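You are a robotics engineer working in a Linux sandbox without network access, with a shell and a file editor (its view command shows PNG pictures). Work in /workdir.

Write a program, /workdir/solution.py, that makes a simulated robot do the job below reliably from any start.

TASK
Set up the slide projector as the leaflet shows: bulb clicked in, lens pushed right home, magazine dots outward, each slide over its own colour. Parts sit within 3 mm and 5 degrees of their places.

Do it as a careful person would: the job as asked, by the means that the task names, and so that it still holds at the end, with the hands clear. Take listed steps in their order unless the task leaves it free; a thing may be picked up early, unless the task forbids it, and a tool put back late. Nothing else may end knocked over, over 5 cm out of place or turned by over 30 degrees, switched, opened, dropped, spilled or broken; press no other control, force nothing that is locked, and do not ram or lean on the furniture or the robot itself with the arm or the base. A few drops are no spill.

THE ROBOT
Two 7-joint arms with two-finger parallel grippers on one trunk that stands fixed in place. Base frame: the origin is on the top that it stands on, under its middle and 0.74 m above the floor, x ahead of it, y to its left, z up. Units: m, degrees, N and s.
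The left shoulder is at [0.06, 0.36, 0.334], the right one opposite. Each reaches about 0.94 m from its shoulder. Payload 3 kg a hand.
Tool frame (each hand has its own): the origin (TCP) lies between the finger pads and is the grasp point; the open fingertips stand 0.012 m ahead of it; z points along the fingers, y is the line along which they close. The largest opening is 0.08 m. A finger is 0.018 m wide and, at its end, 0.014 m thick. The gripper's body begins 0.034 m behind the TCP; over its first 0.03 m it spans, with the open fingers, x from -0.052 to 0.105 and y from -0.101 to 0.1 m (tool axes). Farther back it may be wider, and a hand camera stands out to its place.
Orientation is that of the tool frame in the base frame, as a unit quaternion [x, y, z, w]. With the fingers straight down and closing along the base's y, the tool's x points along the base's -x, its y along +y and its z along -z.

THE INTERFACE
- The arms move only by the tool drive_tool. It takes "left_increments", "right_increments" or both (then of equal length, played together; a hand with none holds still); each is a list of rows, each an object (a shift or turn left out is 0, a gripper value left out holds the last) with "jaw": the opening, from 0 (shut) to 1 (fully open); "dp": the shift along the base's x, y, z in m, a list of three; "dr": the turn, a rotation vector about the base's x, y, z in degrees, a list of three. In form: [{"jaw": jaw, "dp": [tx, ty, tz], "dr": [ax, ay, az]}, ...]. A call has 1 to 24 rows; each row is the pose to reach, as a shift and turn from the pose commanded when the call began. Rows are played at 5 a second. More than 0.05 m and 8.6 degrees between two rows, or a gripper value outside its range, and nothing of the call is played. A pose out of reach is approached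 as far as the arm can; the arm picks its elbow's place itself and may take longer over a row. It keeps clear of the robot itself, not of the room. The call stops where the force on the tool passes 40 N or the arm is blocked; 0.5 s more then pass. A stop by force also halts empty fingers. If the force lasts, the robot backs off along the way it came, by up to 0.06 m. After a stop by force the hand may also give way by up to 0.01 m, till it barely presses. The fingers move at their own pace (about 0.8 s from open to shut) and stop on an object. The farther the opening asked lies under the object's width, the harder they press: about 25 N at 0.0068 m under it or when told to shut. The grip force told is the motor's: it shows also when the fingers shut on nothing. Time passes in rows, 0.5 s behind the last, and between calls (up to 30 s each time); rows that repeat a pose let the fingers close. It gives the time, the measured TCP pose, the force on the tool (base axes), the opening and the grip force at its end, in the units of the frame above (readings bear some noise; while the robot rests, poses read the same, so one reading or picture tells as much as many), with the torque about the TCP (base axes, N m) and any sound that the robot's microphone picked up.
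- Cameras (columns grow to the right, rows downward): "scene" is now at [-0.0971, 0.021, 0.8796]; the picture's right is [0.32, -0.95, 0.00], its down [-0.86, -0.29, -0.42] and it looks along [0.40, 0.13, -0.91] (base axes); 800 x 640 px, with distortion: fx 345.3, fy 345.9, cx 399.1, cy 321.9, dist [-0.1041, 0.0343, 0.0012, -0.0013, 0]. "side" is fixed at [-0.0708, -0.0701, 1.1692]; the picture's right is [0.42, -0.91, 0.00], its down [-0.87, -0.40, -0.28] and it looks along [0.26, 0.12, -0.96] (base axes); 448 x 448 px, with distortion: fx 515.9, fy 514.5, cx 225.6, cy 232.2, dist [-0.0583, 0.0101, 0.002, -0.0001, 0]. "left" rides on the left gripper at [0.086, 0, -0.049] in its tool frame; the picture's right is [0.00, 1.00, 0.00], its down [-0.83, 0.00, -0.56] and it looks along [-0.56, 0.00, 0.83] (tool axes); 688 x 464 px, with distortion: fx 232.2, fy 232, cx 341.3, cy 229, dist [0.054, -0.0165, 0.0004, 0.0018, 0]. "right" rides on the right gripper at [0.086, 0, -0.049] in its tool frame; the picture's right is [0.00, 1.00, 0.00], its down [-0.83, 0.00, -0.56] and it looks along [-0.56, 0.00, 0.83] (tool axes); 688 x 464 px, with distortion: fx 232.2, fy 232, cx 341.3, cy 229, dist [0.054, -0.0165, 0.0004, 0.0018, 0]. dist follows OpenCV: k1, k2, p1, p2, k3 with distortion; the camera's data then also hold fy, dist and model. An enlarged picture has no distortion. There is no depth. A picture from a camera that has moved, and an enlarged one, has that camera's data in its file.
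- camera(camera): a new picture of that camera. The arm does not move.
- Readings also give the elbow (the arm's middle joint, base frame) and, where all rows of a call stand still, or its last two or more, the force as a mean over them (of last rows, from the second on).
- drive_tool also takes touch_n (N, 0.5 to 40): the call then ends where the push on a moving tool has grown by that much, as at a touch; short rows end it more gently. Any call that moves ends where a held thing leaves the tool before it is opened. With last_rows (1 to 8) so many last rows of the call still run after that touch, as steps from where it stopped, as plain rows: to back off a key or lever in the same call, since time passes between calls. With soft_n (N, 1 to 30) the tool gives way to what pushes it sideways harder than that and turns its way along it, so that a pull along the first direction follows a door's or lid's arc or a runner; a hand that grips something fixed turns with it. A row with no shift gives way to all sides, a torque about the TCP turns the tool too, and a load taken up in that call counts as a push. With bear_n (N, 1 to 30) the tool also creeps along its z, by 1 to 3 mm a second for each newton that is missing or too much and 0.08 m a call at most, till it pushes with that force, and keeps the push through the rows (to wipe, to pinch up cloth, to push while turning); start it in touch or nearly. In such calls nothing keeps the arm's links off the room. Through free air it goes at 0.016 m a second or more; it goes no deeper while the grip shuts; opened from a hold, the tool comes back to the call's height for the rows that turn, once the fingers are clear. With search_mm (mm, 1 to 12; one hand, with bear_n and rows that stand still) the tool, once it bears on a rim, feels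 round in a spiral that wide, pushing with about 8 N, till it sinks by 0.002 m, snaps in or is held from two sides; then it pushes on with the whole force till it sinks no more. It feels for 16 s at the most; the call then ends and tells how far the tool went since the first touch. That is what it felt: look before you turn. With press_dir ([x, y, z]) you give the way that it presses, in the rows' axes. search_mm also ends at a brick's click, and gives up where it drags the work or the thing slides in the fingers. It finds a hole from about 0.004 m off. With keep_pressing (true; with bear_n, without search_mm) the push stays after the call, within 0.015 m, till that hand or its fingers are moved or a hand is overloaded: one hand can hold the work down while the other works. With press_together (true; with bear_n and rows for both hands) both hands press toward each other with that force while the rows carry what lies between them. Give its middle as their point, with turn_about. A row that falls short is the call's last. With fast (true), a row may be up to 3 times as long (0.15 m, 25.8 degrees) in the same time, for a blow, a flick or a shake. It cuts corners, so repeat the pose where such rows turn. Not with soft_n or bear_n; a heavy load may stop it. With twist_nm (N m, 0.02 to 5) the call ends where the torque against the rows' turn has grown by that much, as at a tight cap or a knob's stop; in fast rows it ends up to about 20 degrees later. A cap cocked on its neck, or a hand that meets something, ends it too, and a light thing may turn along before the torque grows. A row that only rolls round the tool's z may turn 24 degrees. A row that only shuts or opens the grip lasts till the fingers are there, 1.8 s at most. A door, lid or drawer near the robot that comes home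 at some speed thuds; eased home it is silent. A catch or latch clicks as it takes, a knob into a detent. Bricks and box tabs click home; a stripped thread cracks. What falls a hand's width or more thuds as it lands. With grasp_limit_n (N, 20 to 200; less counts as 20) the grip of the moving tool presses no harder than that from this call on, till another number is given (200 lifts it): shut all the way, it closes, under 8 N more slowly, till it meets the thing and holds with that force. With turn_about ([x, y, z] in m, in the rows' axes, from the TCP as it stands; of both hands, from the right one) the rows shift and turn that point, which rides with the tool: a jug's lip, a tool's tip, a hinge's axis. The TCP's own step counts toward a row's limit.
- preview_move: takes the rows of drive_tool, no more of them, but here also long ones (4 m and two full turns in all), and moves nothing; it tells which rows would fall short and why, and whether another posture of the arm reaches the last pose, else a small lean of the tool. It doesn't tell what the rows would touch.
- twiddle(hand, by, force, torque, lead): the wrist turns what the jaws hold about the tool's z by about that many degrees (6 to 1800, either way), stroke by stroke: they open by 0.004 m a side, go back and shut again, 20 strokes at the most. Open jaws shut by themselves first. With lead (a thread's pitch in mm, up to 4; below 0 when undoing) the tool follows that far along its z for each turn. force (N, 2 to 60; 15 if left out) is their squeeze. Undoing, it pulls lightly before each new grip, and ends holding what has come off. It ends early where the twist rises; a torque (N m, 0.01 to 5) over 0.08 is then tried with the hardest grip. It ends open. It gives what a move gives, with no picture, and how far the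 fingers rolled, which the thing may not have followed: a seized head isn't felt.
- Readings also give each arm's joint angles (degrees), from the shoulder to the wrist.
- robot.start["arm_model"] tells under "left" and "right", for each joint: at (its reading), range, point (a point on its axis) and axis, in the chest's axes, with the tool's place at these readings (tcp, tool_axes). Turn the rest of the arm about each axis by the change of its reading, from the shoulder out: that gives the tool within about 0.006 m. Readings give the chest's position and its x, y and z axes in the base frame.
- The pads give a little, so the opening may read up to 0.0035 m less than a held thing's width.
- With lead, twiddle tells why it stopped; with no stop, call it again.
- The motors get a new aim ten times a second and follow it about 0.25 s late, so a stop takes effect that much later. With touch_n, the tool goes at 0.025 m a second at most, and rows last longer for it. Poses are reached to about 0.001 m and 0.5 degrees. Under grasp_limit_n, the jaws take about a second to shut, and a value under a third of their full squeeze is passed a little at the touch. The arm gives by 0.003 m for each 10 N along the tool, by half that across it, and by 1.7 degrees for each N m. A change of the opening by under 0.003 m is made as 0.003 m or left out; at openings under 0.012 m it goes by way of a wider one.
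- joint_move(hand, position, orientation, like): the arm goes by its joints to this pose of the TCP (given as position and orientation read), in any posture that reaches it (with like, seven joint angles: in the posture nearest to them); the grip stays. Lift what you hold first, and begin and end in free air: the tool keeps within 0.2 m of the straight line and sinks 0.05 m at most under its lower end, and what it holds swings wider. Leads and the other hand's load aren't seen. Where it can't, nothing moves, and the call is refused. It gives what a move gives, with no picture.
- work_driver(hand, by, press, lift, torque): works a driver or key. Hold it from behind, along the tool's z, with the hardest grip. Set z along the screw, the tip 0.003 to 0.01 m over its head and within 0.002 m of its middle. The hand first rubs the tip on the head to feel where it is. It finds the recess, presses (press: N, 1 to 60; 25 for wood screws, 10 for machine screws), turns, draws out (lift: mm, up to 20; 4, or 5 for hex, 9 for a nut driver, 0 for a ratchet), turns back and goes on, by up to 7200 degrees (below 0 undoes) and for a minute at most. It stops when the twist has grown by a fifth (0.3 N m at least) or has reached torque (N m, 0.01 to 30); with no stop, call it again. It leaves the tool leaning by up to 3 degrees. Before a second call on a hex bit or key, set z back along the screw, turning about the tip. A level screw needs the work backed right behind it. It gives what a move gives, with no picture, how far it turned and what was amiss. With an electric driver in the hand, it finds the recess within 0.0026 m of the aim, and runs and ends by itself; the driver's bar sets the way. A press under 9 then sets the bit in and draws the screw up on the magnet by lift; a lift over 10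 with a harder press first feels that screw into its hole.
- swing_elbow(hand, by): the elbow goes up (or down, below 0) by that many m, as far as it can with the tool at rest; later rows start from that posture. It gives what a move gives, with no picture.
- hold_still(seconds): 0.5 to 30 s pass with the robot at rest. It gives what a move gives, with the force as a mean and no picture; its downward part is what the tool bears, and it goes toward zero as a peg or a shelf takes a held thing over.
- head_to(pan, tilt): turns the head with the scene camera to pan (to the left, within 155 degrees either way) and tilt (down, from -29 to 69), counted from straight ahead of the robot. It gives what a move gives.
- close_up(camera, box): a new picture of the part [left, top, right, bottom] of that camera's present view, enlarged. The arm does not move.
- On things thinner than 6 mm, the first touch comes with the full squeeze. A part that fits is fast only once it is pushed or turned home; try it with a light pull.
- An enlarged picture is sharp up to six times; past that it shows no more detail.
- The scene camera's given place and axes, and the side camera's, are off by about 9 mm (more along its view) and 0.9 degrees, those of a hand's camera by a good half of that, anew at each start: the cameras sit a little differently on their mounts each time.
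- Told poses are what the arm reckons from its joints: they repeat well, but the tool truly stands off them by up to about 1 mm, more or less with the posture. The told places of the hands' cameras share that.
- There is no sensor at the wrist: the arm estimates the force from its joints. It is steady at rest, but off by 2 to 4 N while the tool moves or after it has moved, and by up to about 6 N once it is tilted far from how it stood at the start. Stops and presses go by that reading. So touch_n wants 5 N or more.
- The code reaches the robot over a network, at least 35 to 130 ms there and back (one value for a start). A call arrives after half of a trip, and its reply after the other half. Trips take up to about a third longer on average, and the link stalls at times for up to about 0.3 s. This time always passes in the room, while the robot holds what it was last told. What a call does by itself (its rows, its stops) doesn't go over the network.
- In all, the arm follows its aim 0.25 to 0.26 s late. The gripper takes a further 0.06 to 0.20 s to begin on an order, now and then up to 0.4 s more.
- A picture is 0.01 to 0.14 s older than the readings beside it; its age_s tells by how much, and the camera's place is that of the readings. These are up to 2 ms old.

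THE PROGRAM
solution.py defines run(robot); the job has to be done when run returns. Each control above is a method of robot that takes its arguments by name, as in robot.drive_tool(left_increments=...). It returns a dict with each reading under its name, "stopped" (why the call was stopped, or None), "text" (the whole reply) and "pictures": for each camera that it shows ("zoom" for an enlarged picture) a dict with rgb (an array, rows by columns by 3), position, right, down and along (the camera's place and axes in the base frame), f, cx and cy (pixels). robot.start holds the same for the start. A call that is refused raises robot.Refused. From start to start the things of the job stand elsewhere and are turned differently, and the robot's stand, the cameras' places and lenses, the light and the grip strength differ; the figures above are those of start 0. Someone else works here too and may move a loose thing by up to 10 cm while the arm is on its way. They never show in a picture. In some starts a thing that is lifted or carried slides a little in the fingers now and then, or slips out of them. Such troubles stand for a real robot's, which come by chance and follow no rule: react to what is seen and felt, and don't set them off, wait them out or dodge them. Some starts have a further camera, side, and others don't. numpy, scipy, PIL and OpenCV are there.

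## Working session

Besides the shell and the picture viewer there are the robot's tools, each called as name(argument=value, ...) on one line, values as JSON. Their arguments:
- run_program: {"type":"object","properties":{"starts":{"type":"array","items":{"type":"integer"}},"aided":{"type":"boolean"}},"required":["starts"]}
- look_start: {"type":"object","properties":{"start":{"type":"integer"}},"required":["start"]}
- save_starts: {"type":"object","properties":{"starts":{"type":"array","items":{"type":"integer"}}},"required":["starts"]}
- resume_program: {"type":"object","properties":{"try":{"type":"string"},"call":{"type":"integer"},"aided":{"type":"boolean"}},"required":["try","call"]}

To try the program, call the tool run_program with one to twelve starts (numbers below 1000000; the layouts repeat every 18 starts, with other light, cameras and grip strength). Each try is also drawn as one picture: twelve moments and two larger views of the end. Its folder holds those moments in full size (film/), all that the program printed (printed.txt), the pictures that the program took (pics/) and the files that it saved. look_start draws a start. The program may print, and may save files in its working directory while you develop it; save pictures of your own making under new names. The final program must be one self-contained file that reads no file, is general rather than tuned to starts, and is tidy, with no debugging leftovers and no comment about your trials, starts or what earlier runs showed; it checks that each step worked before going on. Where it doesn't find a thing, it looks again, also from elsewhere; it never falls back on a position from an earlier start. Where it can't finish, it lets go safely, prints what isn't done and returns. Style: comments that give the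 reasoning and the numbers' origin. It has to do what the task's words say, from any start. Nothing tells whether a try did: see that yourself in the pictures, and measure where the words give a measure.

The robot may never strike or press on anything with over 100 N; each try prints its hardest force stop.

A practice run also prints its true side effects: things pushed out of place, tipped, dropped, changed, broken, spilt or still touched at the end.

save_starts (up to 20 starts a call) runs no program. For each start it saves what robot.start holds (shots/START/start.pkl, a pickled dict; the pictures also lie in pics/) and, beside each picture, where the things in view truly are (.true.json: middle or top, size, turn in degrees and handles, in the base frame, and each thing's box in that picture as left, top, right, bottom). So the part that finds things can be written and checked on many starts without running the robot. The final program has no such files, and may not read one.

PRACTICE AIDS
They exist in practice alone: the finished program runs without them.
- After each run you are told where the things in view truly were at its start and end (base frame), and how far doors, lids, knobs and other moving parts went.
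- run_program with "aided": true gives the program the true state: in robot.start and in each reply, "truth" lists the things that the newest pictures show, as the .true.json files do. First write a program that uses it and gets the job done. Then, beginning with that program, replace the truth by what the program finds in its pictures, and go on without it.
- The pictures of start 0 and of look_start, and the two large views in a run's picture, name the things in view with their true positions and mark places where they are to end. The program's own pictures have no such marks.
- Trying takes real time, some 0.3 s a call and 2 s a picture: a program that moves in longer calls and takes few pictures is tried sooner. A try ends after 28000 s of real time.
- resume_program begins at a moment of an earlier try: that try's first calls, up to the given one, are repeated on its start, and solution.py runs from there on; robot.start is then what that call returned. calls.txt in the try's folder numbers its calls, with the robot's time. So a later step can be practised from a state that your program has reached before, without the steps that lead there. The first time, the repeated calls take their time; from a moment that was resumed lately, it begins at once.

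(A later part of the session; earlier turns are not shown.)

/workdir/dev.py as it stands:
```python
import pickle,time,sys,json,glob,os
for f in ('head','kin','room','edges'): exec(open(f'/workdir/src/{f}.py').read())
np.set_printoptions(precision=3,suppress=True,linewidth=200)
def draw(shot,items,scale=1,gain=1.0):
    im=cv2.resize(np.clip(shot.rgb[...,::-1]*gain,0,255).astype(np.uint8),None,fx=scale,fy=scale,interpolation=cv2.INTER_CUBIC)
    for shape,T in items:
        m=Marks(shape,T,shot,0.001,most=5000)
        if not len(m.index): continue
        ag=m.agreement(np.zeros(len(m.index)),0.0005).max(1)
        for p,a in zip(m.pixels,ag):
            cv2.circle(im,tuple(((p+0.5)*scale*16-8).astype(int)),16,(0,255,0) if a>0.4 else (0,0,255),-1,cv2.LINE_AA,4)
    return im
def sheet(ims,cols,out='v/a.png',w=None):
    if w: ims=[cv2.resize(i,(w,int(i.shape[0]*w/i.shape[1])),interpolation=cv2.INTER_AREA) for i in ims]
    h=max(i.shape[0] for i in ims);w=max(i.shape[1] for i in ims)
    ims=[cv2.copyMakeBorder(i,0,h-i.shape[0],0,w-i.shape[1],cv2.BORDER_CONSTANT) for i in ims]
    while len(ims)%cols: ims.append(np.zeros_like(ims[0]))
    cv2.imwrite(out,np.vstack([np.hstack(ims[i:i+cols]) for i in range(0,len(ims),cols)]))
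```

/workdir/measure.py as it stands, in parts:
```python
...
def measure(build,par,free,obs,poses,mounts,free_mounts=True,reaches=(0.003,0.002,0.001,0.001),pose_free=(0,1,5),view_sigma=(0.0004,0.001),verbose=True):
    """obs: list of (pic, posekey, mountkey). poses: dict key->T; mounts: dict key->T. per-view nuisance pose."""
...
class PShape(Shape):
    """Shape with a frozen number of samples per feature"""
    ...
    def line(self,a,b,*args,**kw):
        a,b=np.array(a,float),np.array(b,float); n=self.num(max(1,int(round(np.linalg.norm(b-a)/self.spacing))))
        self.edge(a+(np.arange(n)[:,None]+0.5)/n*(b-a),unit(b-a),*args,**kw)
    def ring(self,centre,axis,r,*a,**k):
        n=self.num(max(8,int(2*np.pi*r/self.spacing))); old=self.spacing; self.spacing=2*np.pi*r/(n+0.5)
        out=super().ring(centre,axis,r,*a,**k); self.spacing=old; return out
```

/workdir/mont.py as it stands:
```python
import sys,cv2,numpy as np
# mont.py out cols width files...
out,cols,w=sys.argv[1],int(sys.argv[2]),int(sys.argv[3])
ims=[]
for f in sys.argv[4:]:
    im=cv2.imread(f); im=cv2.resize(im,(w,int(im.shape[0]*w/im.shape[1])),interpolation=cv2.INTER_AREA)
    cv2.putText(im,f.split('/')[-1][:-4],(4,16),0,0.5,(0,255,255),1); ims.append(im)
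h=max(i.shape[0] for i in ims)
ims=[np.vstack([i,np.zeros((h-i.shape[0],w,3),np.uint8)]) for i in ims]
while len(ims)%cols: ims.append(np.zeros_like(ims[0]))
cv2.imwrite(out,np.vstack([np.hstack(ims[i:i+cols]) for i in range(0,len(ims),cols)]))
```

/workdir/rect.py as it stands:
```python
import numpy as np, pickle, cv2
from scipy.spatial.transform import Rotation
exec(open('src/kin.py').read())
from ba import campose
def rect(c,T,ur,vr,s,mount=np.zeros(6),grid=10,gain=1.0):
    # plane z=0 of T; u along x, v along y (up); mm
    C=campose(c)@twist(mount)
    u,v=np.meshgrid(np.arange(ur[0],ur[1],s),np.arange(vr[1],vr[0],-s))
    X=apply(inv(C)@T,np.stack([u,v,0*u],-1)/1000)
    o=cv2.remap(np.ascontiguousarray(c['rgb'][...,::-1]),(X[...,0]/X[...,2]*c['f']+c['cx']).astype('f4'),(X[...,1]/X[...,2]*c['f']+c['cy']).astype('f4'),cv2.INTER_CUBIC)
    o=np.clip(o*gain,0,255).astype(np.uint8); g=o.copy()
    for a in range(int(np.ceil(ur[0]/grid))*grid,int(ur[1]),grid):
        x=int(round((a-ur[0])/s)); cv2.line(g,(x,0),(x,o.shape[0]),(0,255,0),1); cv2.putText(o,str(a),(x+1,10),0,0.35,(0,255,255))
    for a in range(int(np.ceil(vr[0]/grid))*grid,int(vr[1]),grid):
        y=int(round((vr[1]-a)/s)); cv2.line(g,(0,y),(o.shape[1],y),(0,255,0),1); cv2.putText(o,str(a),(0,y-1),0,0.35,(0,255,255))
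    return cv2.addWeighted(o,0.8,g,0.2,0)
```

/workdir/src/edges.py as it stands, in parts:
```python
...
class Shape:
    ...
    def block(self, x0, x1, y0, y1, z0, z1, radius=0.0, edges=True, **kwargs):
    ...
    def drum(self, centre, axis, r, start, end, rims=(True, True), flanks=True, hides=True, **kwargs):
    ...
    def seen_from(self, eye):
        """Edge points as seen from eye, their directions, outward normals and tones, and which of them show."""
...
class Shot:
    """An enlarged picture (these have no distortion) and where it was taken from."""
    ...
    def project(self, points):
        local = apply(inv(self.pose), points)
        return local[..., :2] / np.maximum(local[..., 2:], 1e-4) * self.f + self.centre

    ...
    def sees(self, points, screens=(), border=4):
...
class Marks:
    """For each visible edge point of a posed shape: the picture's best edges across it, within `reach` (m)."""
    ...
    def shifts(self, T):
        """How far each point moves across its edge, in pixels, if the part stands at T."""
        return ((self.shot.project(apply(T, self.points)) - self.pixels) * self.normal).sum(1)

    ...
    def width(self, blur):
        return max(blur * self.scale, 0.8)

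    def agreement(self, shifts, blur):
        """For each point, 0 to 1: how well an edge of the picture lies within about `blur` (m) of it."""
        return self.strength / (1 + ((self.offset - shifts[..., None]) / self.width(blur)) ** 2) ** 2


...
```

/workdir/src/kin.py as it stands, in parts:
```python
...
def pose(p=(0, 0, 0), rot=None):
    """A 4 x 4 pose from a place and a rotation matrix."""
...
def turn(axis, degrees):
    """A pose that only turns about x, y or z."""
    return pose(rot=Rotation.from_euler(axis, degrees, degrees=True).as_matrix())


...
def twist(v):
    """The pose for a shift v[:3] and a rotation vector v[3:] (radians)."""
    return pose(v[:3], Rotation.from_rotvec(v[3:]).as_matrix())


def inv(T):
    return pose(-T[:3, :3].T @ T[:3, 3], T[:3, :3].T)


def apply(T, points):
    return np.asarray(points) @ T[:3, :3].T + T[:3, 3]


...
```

View /workdir/v/a.png

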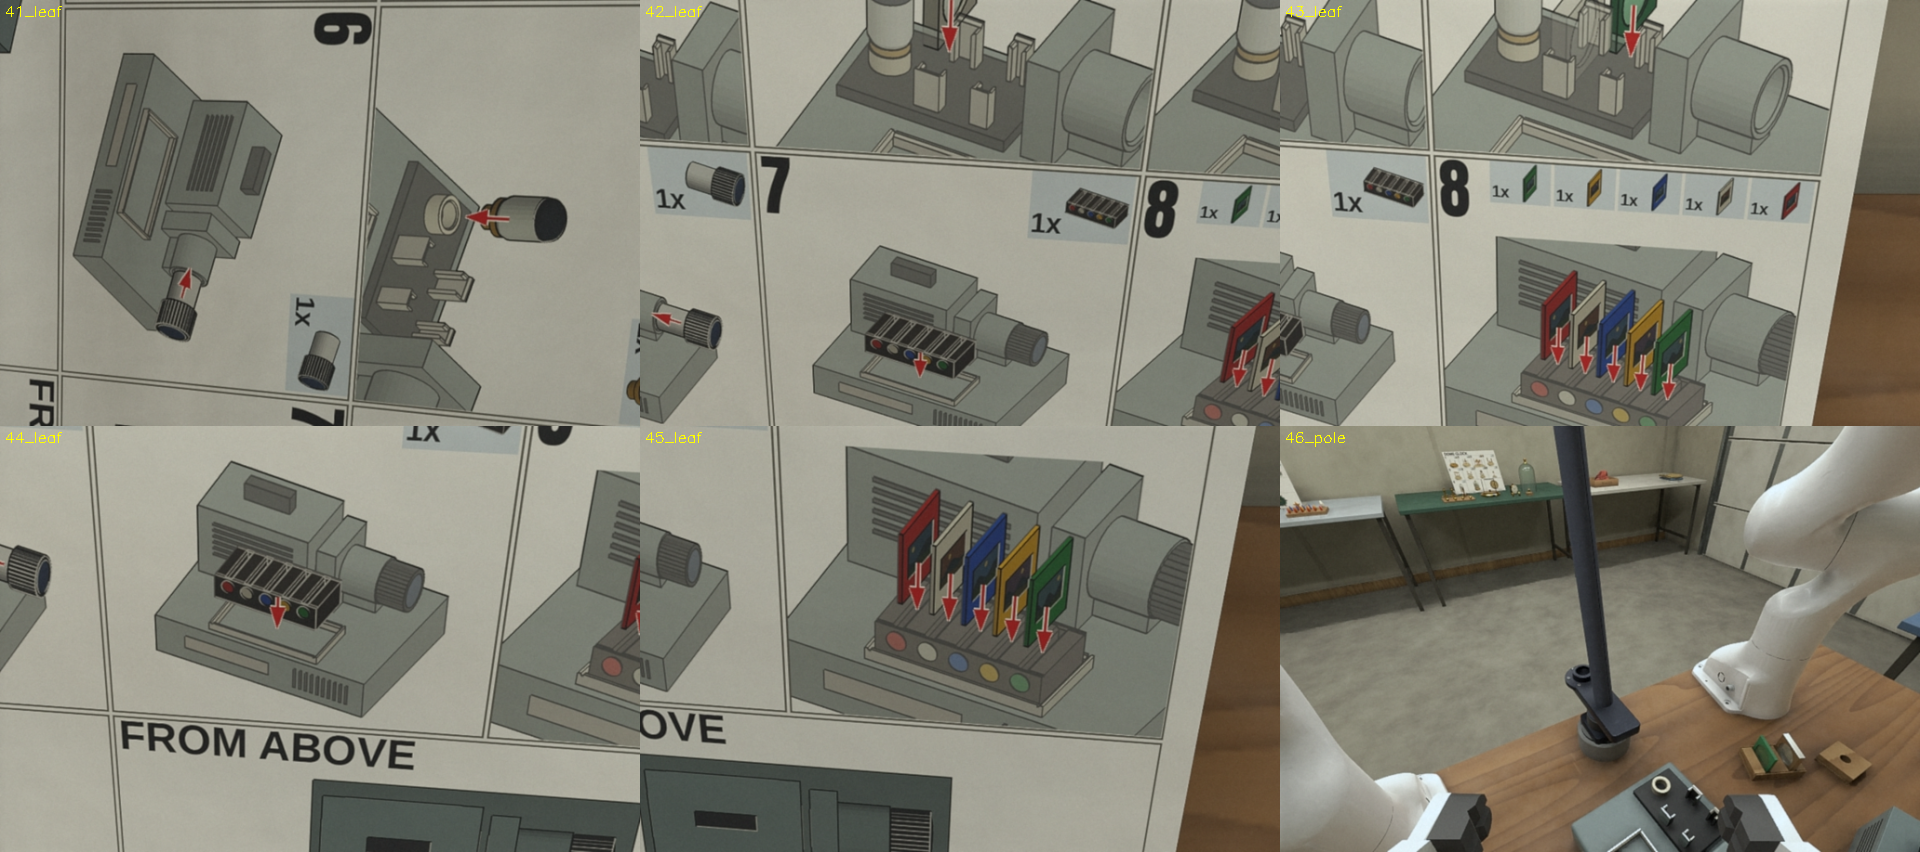

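View /workdir/v/b.png

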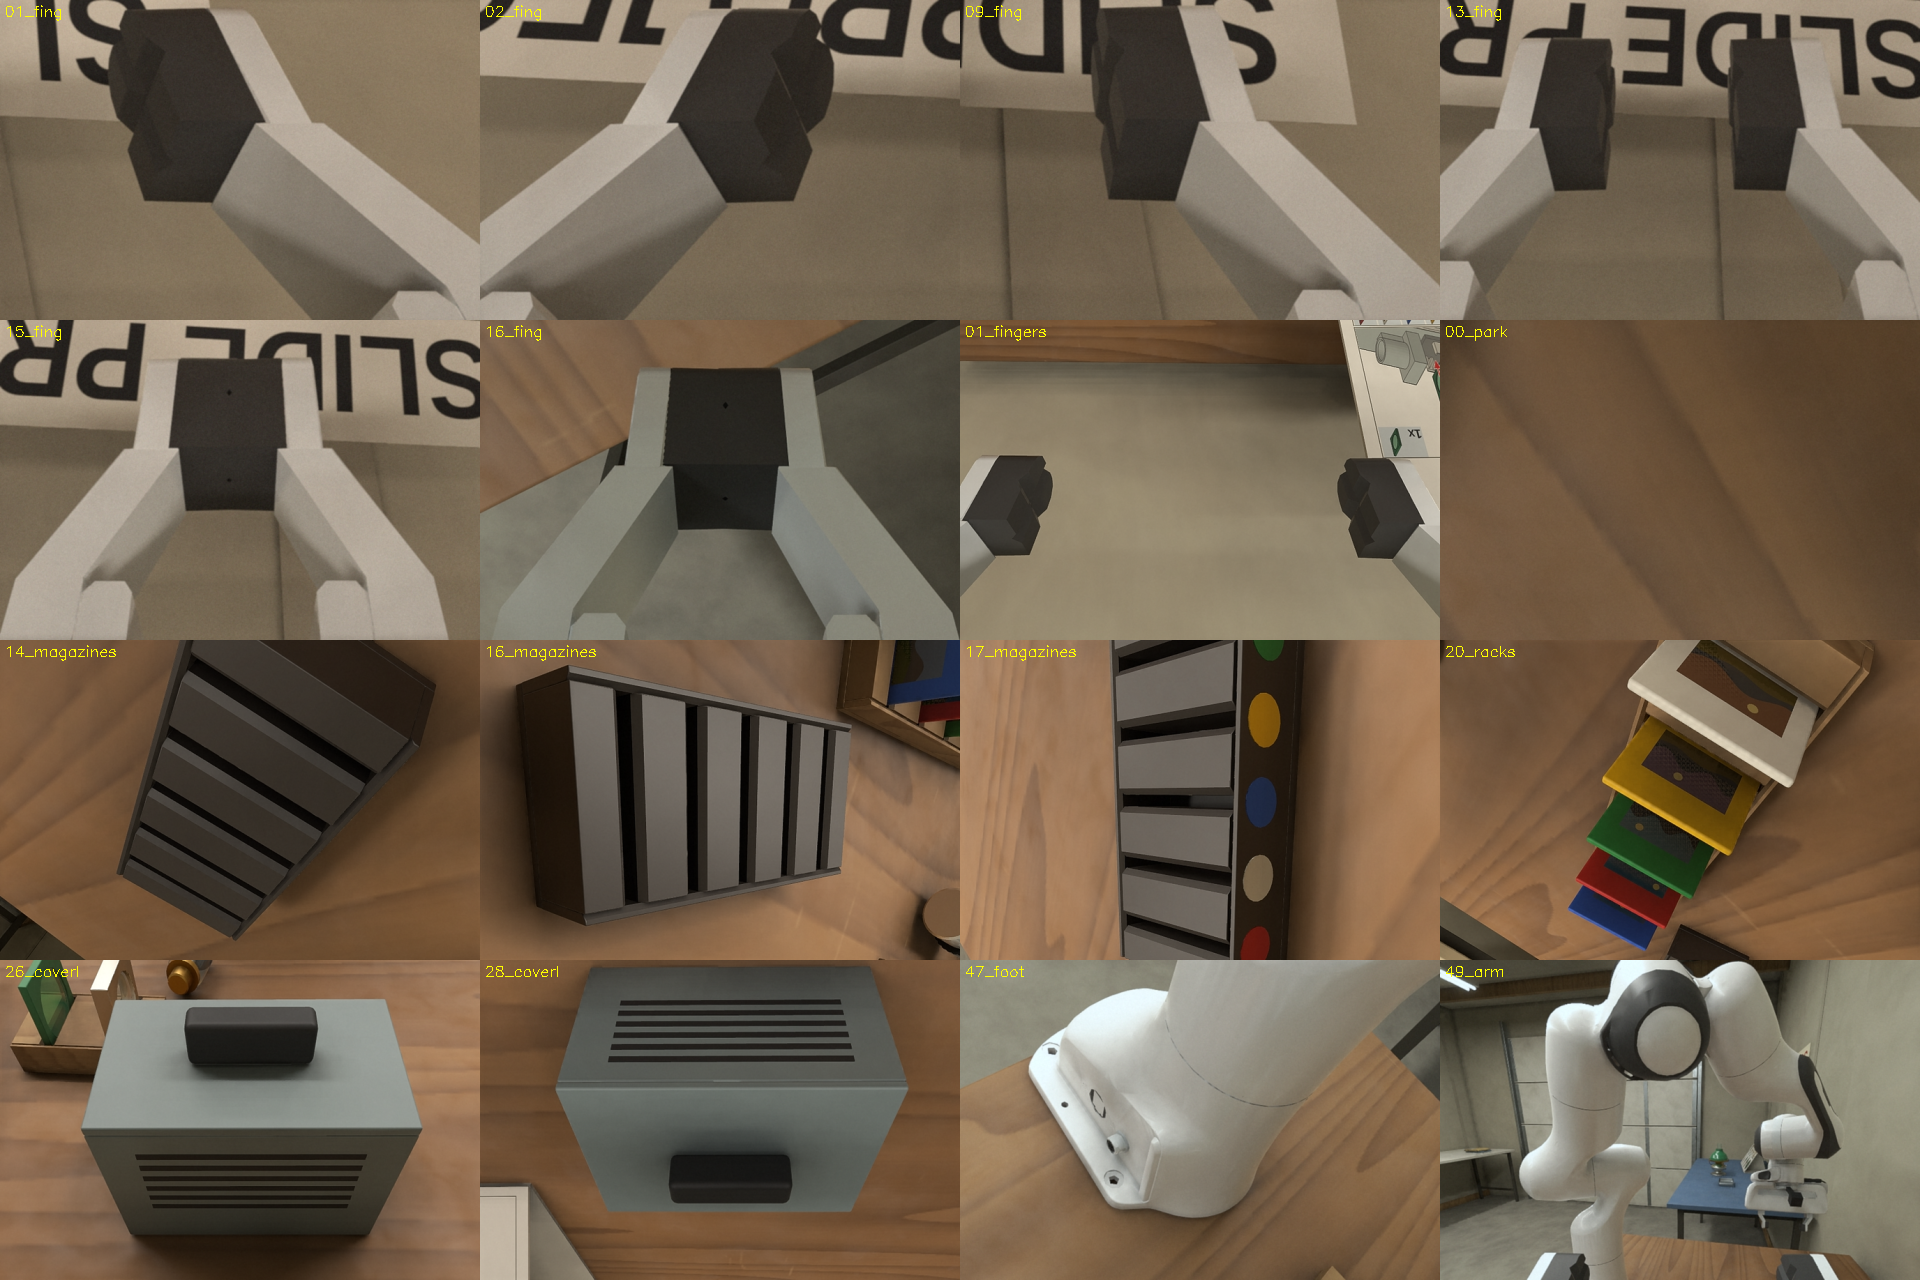

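```bash
cd /workdir && cat > m_parts.py <<'EOF'
from measure import *
_,PP,mounts=pickle.load(open('m_proj2.pkl','rb'))
L1=pickle.load(open('runs/007_start1/survey1.pkl','rb')); L2=pickle.load(open('runs/008_start5/survey2.pkl','rb'))
def P_(p): return type('P',(),p)
which=sys.argv[1]
def T_(x,y,z,yaw): return pose((x,y,z))@turn('z',yaw)
if which=='mag':
    par=dict(l=59,w=29,h=28,wall=3,pitch=22,slot=2,ch=2,cz=2,dr=7,dz=17.5,wch=1.5,wcz=2)
    def build(p,counts):
        p=P_(p); s=PShape(counts)
        e=[-p.l]+[v for k in range(-2,3) for v in (k*p.pitch-p.slot,k*p.pitch+p.slot)]+[p.l]
        for i in range(6):
            a,b=e[2*i],e[2*i+1]
            sec=[(a,0)]+([(a,p.h)] if i==0 else [(a,p.h-p.cz),(a+p.ch,p.h)])+([(b,p.h)] if i==5 else [(b-p.ch,p.h),(b,p.h-p.cz)])+[(b,0)]
            s.bar(sec,-p.w+p.wall,p.w-p.wall,'xzy',ends=False)
        for g in(1,-1):
            s.bar([(g*p.w,0),(g*p.w,p.h),(g*(p.w-p.wall+p.wch),p.h),(g*(p.w-p.wall),p.h-p.wcz),(g*(p.w-p.wall),0)],-p.l,p.l,'yzx')
        for k in range(-2,3): s.ring(np.array([k*p.pitch,0,p.dz]),'y',p.dr,-p.w-0.3,(0,-1),(0,-1))
        return s
    obs=[(l['pic'],'m',(1,'right')) for l in L1 if l['tag']=='magazines']
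    poses={'m':T_(.385,-.448,0,116)}
    par,shots=measure(build,par,list(par),obs,poses,mounts,False,reaches=(0.002,0.0015,0.001,0.001,0.0007))
    sheet([draw(s,[(build(par,None),poses['m'])],gain=2) for s in shots],3,w=660)
if which=='cover':
    par=dict(l=62,w=40,h=80,hl=25,hw=7,hh=96,hr=3,wr=17,wz=34,vl=42,v0=30,vp=7,vw=1.5)
    def build(p,counts):
        p=P_(p); s=PShape(counts)
        s.block(-p.l,p.l,-p.w,p.w,0,p.h)
        s.block(-p.hl,p.hl,-p.hw,p.hw,p.h-5,p.hh,p.hr)
        s.ring(np.array([0,0,p.wz]),'x',p.wr,p.l+0.3,(0,1),(0,1))
        return s
    mounts[(1,'left')]=np.eye(4)
    obs=[(l['pic'],'m',(1,'left')) for l in L1 if l['tag']=='coverl']
    poses={'m':T_(.367,.328,0,-89)}
    par,shots=measure(build,par,['hl','hw','h','hr','wr','wz'],obs,poses,mounts,True,reaches=(0.012,0.008,0.005,0.003,0.002,0.0015,0.001,0.001,0.0007))
    pickle.dump(mounts,open('mounts.pkl','wb'))
    sheet([draw(s,[(build(par,None),poses['m'])],gain=1.3) for s in shots],2,w=660)
if which=='lens':
    par=dict(r=18,R=23,x0=-36,x1=4,x2=36,ch=1.5,gr=18)
    def build(p,counts):
        p=P_(p); s=PShape(counts); c=np.zeros(3)
        s.drum(c,'x',p.r,p.x0+p.ch,p.x1); s.ring(c,'x',p.r-p.ch,p.x0,(0,-1),(1,-1))
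        s.drum(c,'x',p.R,p.x1,p.x2); s.ring(c,'x',p.gr,p.x2,(0,1),(0,1))
        return s
    obs=[(l['pic'],'m',(1,'right')) for l in L1 if l['tag']=='lensp']+[(L1[2]['pic'],'m',(1,'right'))]
    poses={'m':T_(.357,-.192,.023,94)}
    par,shots=measure(build,par,['r','R','x1','x2','ch','gr'],obs,poses,mounts,False,reaches=(0.002,0.0015,0.001,0.001,0.0007),pose_free=(0,1,2,4,5))
    sheet([draw(s,[(build(par,None),poses['m'])],gain=1.3) for s in shots],2,w=660)
if which=='slides':
    par=dict(t=1.5,w=25,h=54,r=1,pitch=36,rl=90,rw=29.5,rh=18)
    def build(p,counts):
        p=P_(p); s=PShape(counts)
        for k in range(-2,3): s.block(k*p.pitch-p.t,k*p.pitch+p.t,-p.w,p.w,4,p.h,p.r)
        s.block(-p.rl,p.rl,-p.rw,p.rw,0,p.rh)
        return s
    obs=[(l['pic'],'m',(1,'right')) for l in L1 if l['tag']=='racks']
    poses={'m':T_(.25,-.31,0,-71)}
    par,shots=measure(build,par,list(par),obs,poses,mounts,False,reaches=(0.002,0.0015,0.001,0.001,0.0007))
    sheet([draw(s,[(build(par,None),poses['m'])],gain=1.3) for s in shots],2,w=660)
EOF
export OMP_NUM_THREADS=1; python3 m_parts.py mag; cp v/a.png v/m1.png; python3 m_parts.py cover; cp v/a.png v/m2.png; python3 m_parts.py lens; cp v/a.png v/m3.png; python3 m_parts.py slides; cp v/a.png v/m4.png; python3 mont.py v/a.png 2 990 v/m1.png v/m2.png v/m3.png v/m4.png
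```

```text
score [0.83 0.86 0.81 0.9  0.92]
l=58.85(0.12), w=29.00(0.05), h=27.79(0.13), wall=2.75(0.10), pitch=21.97(0.03), slot=2.01(0.02), ch=2.03(0.03), cz=2.07(0.06), dr=7.10(0.10), dz=17.72(0.20), wch=1.32(0.10), wcz=1.70(0.22)
m [ 384.309 -447.983    0.   ] [  0.     -0.    116.209]
(1, 'right') [ 1.332 -3.8    7.616] [-0.139  0.152 -0.637]
nuis rms [0.242 0.184 0.136 0.25  0.267 0.213]
score [0.95 0.94 0.88 0.86]
hl=24.78(0.11), hw=6.83(0.08), h=78.14(0.17), hr=1.83(0.47), wr=17.00(3.00), wz=34.00(3.00)
m [365.896 327.177   0.   ] [  0.     -0.    -89.144]
(1, 'left') [-1.378  4.818 -4.331] [ 0.077 -0.617  0.091]
nuis rms [0.102 0.406 0.173 0.818 0.12  0.257]
score [0.77 0.8  0.72]
r=17.96(0.10), R=22.77(0.10), x1=4.00(0.19), x2=35.73(0.26), ch=1.54(0.11), gr=17.81(0.22)
m [ 355.693 -191.653   22.73 ] [-0.001  0.221 93.615]
(1, 'right') [ 1.332 -3.8    7.616] [-0.139  0.152 -0.637]
nuis rms [0.136 0.219 0.119 0.335 0.276 0.19 ]
score [0.88 0.83 0.88]
t=1.51(0.06), w=24.82(0.12), h=53.87(0.30), r=0.94(0.35), pitch=35.94(0.07), rl=89.71(0.32), rw=29.41(0.07), rh=17.61(0.19)
m [ 248.916 -309.313    0.   ] [  0.      0.    -70.413]
(1, 'right') [ 1.332 -3.8    7.616] [-0.139  0.152 -0.637]
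nuis rms [0.058 0.112 0.157 0.276 0.108 0.298]
```

View /workdir/v/a.png

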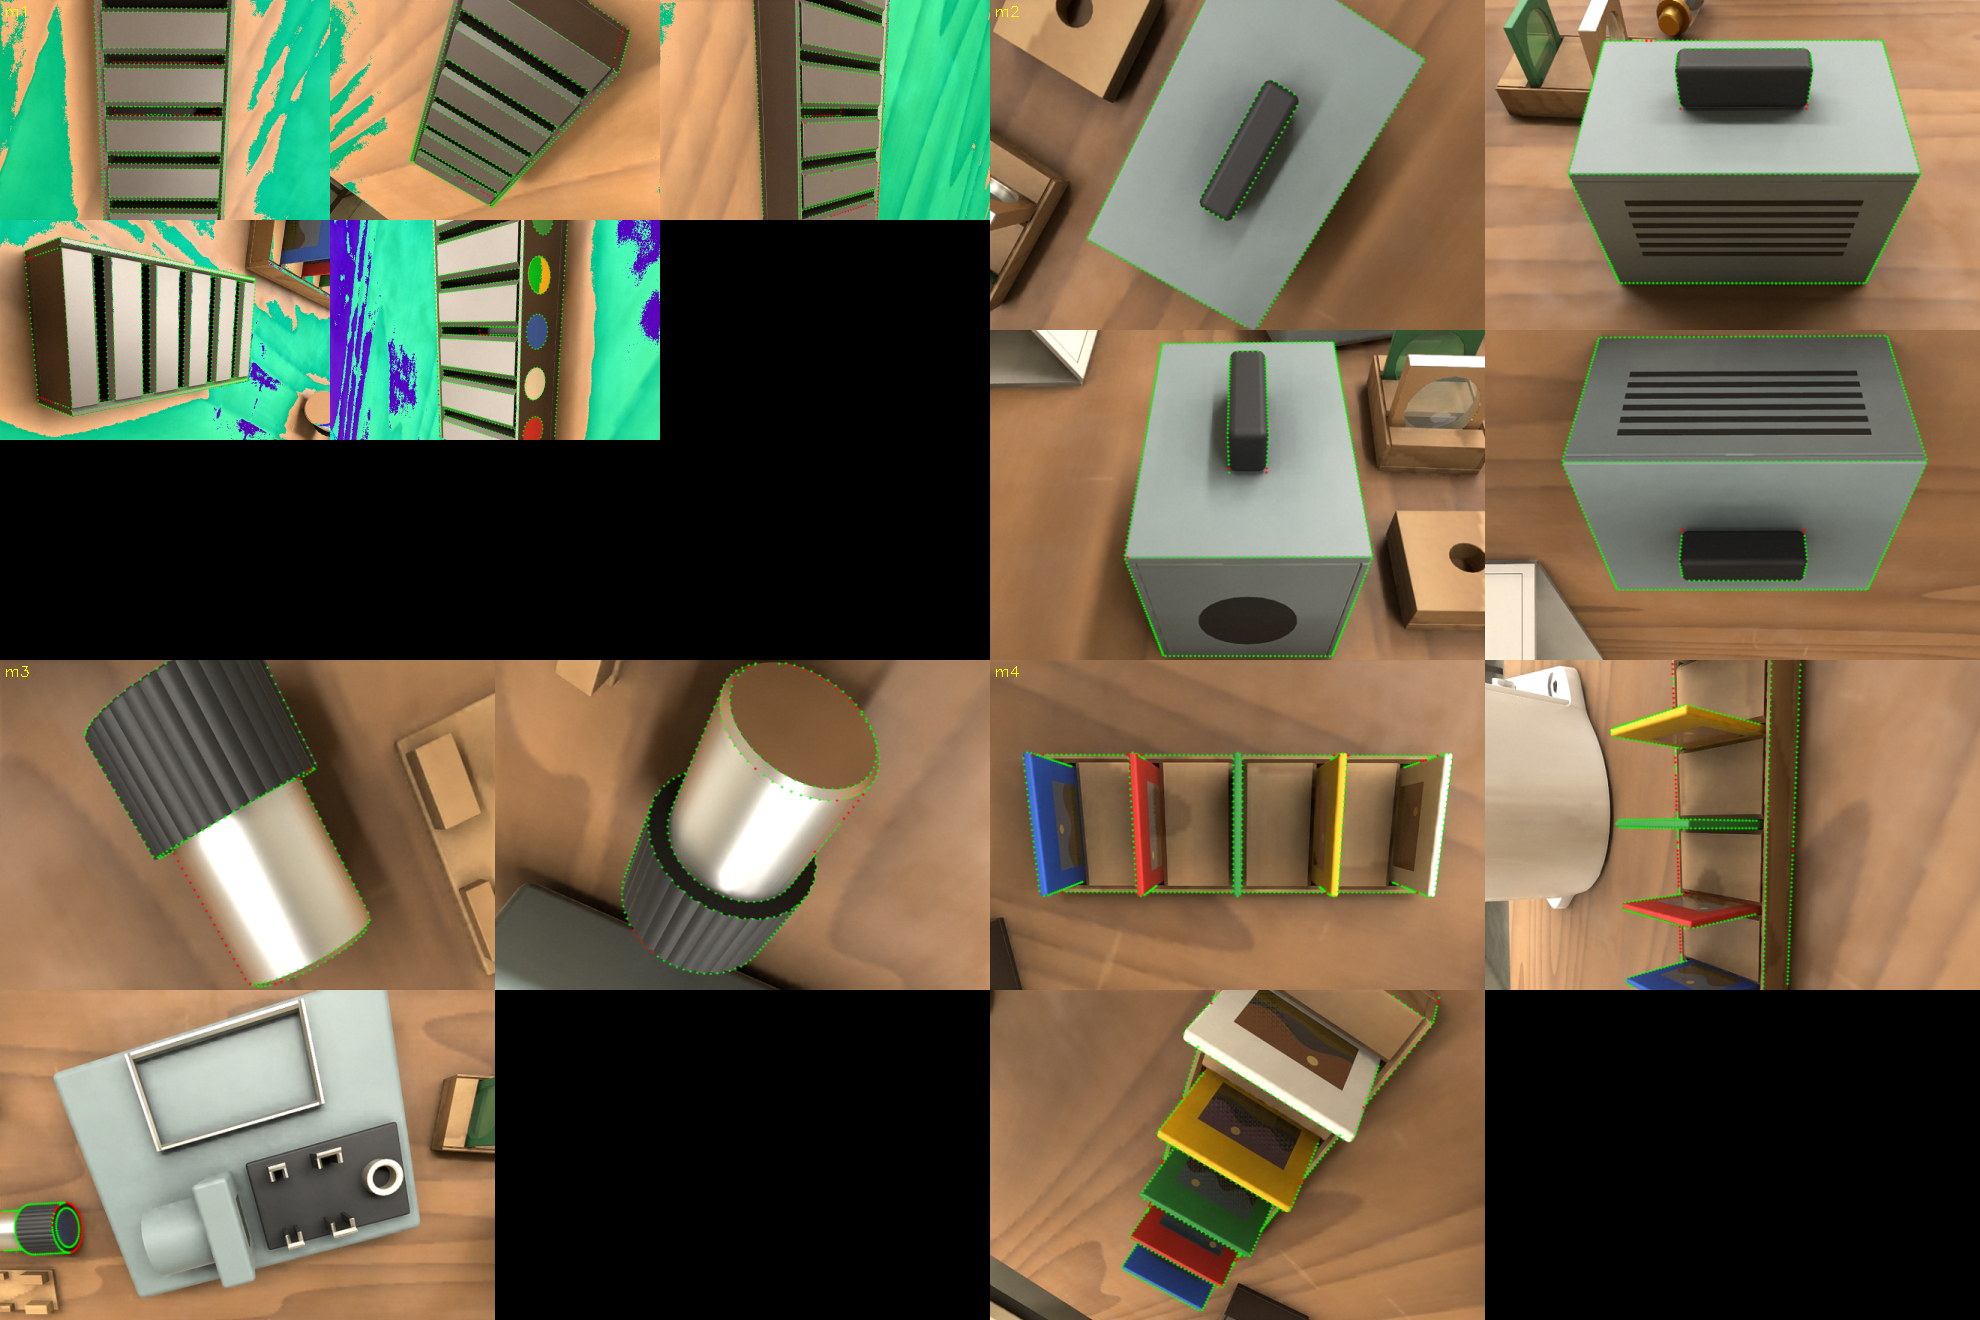

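```bash
cd /workdir && cat > t9.py <<'EOF'
from dev import *
L1=pickle.load(open('runs/007_start1/survey1.pkl','rb')); L2=pickle.load(open('runs/008_start5/survey2.pkl','rb'))
ims=[]
for L,T in ((L1,pose((.366,.327,0))@turn('z',-89)),(L2,pose((.393,.203,0))@turn('z',-77))):
    for i,l in enumerate(L):
        s=Shot(l['pic']); eye=apply(inv(T),s.eye)
        for g in (1,-1):
            p=apply(T,np.array([[g*.062,0,.04]]))
            if g*eye[0]>0.1 and s.sees(p,border=-20)[0] and apply(inv(s.pose),p)[0,2]>0:
                im=s.rgb[...,::-1].copy(); cv2.circle(im,tuple(s.project(p)[0].astype(int)),6,(0,255,0),2); cv2.putText(im,f'{i} end {g}',(10,40),0,1.2,(0,255,255),2); ims.append(im)
sheet(ims,4,w=480)
EOF
python3 t9.py; ls runs; ls v
```

```text
002_start0
004_start1
005_start1
006_start1
007_start1
008_start5
a.png
b.png
m0.png
m1.png
m2.png
m3.png
m4.png
```

View /workdir/v/a.png

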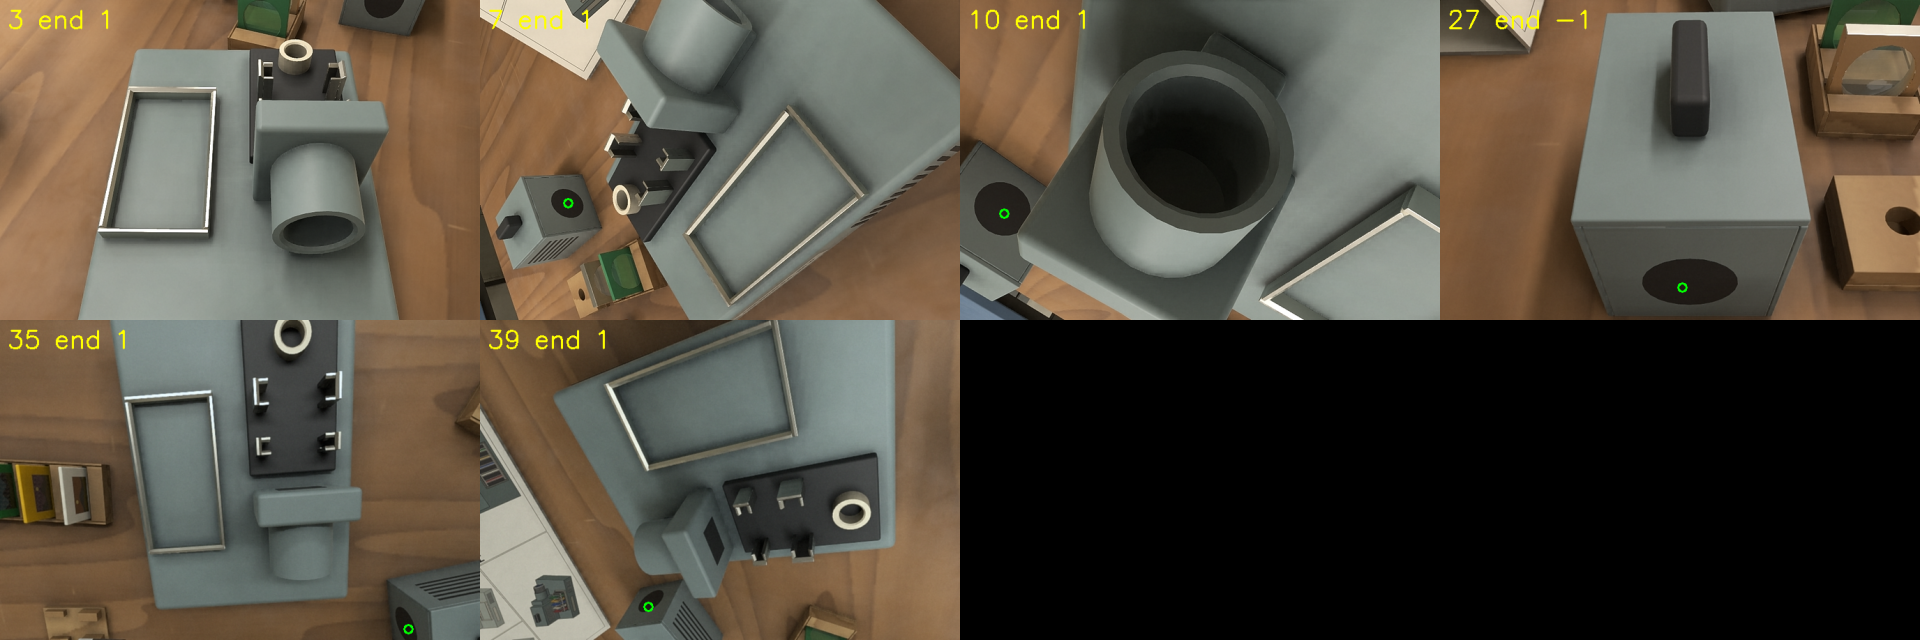

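```bash
cd /workdir && cat > t9.py <<'EOF'
from dev import *
from rect import rect
mounts=pickle.load(open('mounts.pkl','rb'))
L2=pickle.load(open('runs/008_start5/survey2.pkl','rb'))
ims=[]
for i in (1,3,9,11):
    l=L2[i]; M=mounts[(5,l['hand'])]; m=np.r_[M[:3,3],Rotation.from_matrix(M[:3,:3]).as_rotvec()]
    print(l['width'],l['hand'],l['pic']['f'])
    # plane x=+9mm, u=y, v=z
    T=l['tool']@pose((0.009,l['width']/2,0),np.array([[0,1,0],[0,0,1],[1,0,0]]).T)
    ims.append(rect(l['pic'],T,(-10,35),(-35,20),0.08,m,grid=5,gain=1.5))
sheet(ims,4,w=490)
EOF
python3 t9.py
```

```text
0.08 left 1085.6
0.08 right 1085.6
0.04 left 1089.3
0.04 right 1089.3
```

View /workdir/v/a.png

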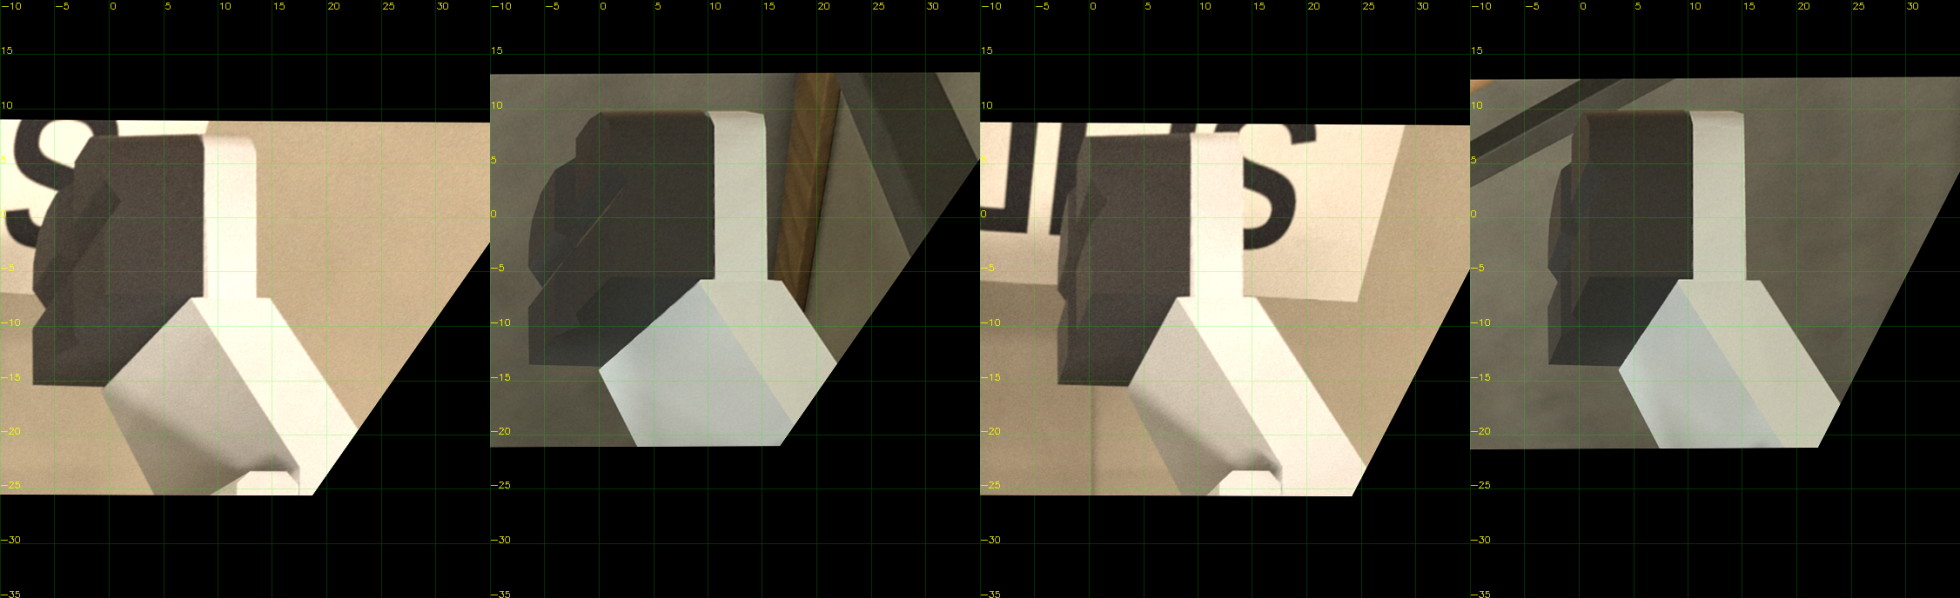

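```bash
cd /workdir && cat > m_fing.py <<'EOF'
from measure import *
mounts=pickle.load(open('mounts.pkl','rb')); m0=dict(mounts)
L2=pickle.load(open('runs/008_start5/survey2.pkl','rb'))
def P_(p): return type('P',(),p)
par=dict(px=9,y0=0,y1=10,y2=14.6,z1=9,z0=-6.5,sy0=9,sy1=16,sl=0.6,sx=9,pb=-6.5,bx=9)
def build(p,counts):
    p=P_(p); s=PShape(counts,0.7)
    X=np.array([1.,0,0]);Y=np.array([0,1.,0]);Z=np.array([0,0,1.])
    s.line((p.px,p.y1,p.z0),(p.px,p.y1,p.z1-1.5),X,X)
    s.line((p.px,p.y2,p.z0),(p.px,p.y2,p.z1-1.5),X,Y)
    s.line((p.px,1.5,p.z1),(p.px,p.y2-1.5,p.z1),X,Z)
    s.line((-p.px,1.5,p.pb),(-p.px,p.sy0-1,p.pb),-Z,-X)
    s.line((p.px,p.sy0,p.z0),(-p.px,p.sy0,p.z0),-Z,-Z)
    for x,y in((p.sx,p.sy0),(p.sx,p.sy1),(-p.sx,p.sy0)):
        s.line((x,y+p.sl,p.z0-1),(x,y+p.sl*12,p.z0-12),X,X)
    return s
# treat each finger/width as a pose; mirror through y flip is done by a mirrored shape
class Mir(PShape): pass
obs=[];poses={}
def both(p,counts,widths=None): pass
import itertools
def full(p,counts,w):
    base=build(p,counts); s=PShape(None); s.counts=base.counts
    for g in(1,-1):
        for r in base.rows:
            r=r.copy(); r[:,1]+=w/2
            if g<0: r[:,1:12:3]*=-1
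            s.rows.append(r)
    return s
shots=[(l,Shot(l['pic'])) for l in L2 if l['tag']=='fing' and l['width']>0.01]
print([(l['hand'][0],l['width']) for l,s in shots])
mk=['left','right']; mo={h:mounts[(5,h)].copy() for h in mk}
free=['px','y1','y2','z1','sy0','sy1','sl']
for reach in (0.003,0.002,0.001,0.0005,0.0003,0.0003):
    par['sx']=par['px'];par['pb']=par['z0']
    n=len(free)+12; rows=[]
    for l,s in shots:
        s.pose=s.told@mo[l['hand']]; T=s.told@inv(pose((0.086, 0, -0.049), np.array([[0, 1, 0], [-0.8274, 0, -0.5616], [-0.5616, 0, 0.8274]]).T)); l['T']=T
        sh=full(par,None,l['width']); M=Marks(sh,T,s,reach); J=np.zeros((len(M.index),n))
        for i,k in enumerate(free):
            q={**par,k:par[k]+0.05}; q['sx']=q['px']; q['pb']=q['z0']
            P=full(q,sh.counts,l['width']).seen_from(apply(inv(T),s.eye))[0][M.index]
            J[:,i]=((s.project(apply(T,P))-M.pixels)*M.normal).sum(1)/0.05
        o=len(free)+6*mk.index(l['hand']); J[:,o:o+6]=np.stack([M.shifts(s.pose@twist(-d*1e-5)@inv(s.pose)@T)*1e5 for d in np.eye(6)],1)*0.001
        rows.append((J,M))
    sig=np.r_[np.full(len(free),3.),np.full(12,20.)]; x=np.zeros(n)
    for b in np.geomspace(reach*0.6,reach*0.2,8):
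        H=np.diag(sig**-2.);g=-x/sig**2
        for J,M in rows:
            u=J@x; w=M.agreement(u,b); pull=(w*(M.offset-u[:,None])).sum(1)/(w.sum(1)+1e-9); w=w.max(1)/M.width(0.0001)**2*0.2
            H+=(J.T*w)@J; g+=J.T@(w*pull)
        x+=np.linalg.solve(H,g)
    for i,k in enumerate(free): par[k]+=x[i]
    for j,h in enumerate(mk): mo[h]=mo[h]@twist(x[len(free)+6*j:][:6]*0.001)
print({k:round(v,2) for k,v in par.items()}); print(np.array([M.agreement(J@x,0.0001).max(1).mean() for J,M in rows]))
def show(T): return np.r_[T[:3,3]*1000,np.degrees(Rotation.from_matrix(T[:3,:3]).as_rotvec())]
C=pose((0.086, 0, -0.049), np.array([[0, 1, 0], [-0.8274, 0, -0.5616], [-0.5616, 0, 0.8274]]).T)
for h in mk: print(h,show(mo[h]),show(m0[(5,h)]),'tool diff',show(C@m0[(5,h)]@inv(mo[h])@inv(C)))
for l,s in shots: s.pose=s.told@mo[l['hand']]
sheet([draw(s,[(full(par,None,l['width']),l['T'])]) for l,s in shots[:4]+shots[12:14]],3,w=660)
print(show(inv(shots[0][0]['T'])@shots[0][0]['tool']))
EOF
OMP_NUM_THREADS=1 python3 m_fing.py
```

```text
[('l', 0.08), ('l', 0.08), ('r', 0.08), ('r', 0.08), ('l', 0.06), ('l', 0.06), ('r', 0.06), ('r', 0.06), ('l', 0.04), ('l', 0.04), ('r', 0.04), ('r', 0.04), ('l', 0.02), ('r', 0.02), ('l', 0.0796), ('l', 0.0796), ('r', 0.0796), ('r', 0.0796)]
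{'px': np.float64(9.49), 'y0': 0, 'y1': np.float64(9.34), 'y2': np.float64(14.25), 'z1': np.float64(9.07), 'z0': -6.5, 'sy0': np.float64(7.97), 'sy1': np.float64(15.63), 'sl': np.float64(0.65), 'sx': np.float64(9.47), 'pb': -6.5, 'bx': 9}
[0.486 0.573 0.6   0.579 0.51  0.598 0.623 0.667 0.521 0.58  0.551 0.654 0.463 0.498 0.453 0.531 0.614 0.598]
left [ 2.647  1.13  -5.096 -0.049 -0.272  0.233] [ 2.437  1.08  -2.549 -0.136 -0.202  0.261] tool diff [-1.47  -0.117  2.005 -0.073 -0.086 -0.016]
right [-0.311  0.953  0.167 -0.205 -0.14  -0.227] [-0.066  1.041  0.51  -0.297 -0.079 -0.18 ] tool diff [-0.344  0.305  0.096 -0.077 -0.093  0.004]
[ 1.052 -0.782  1.587  0.051  0.059 -0.089]
```

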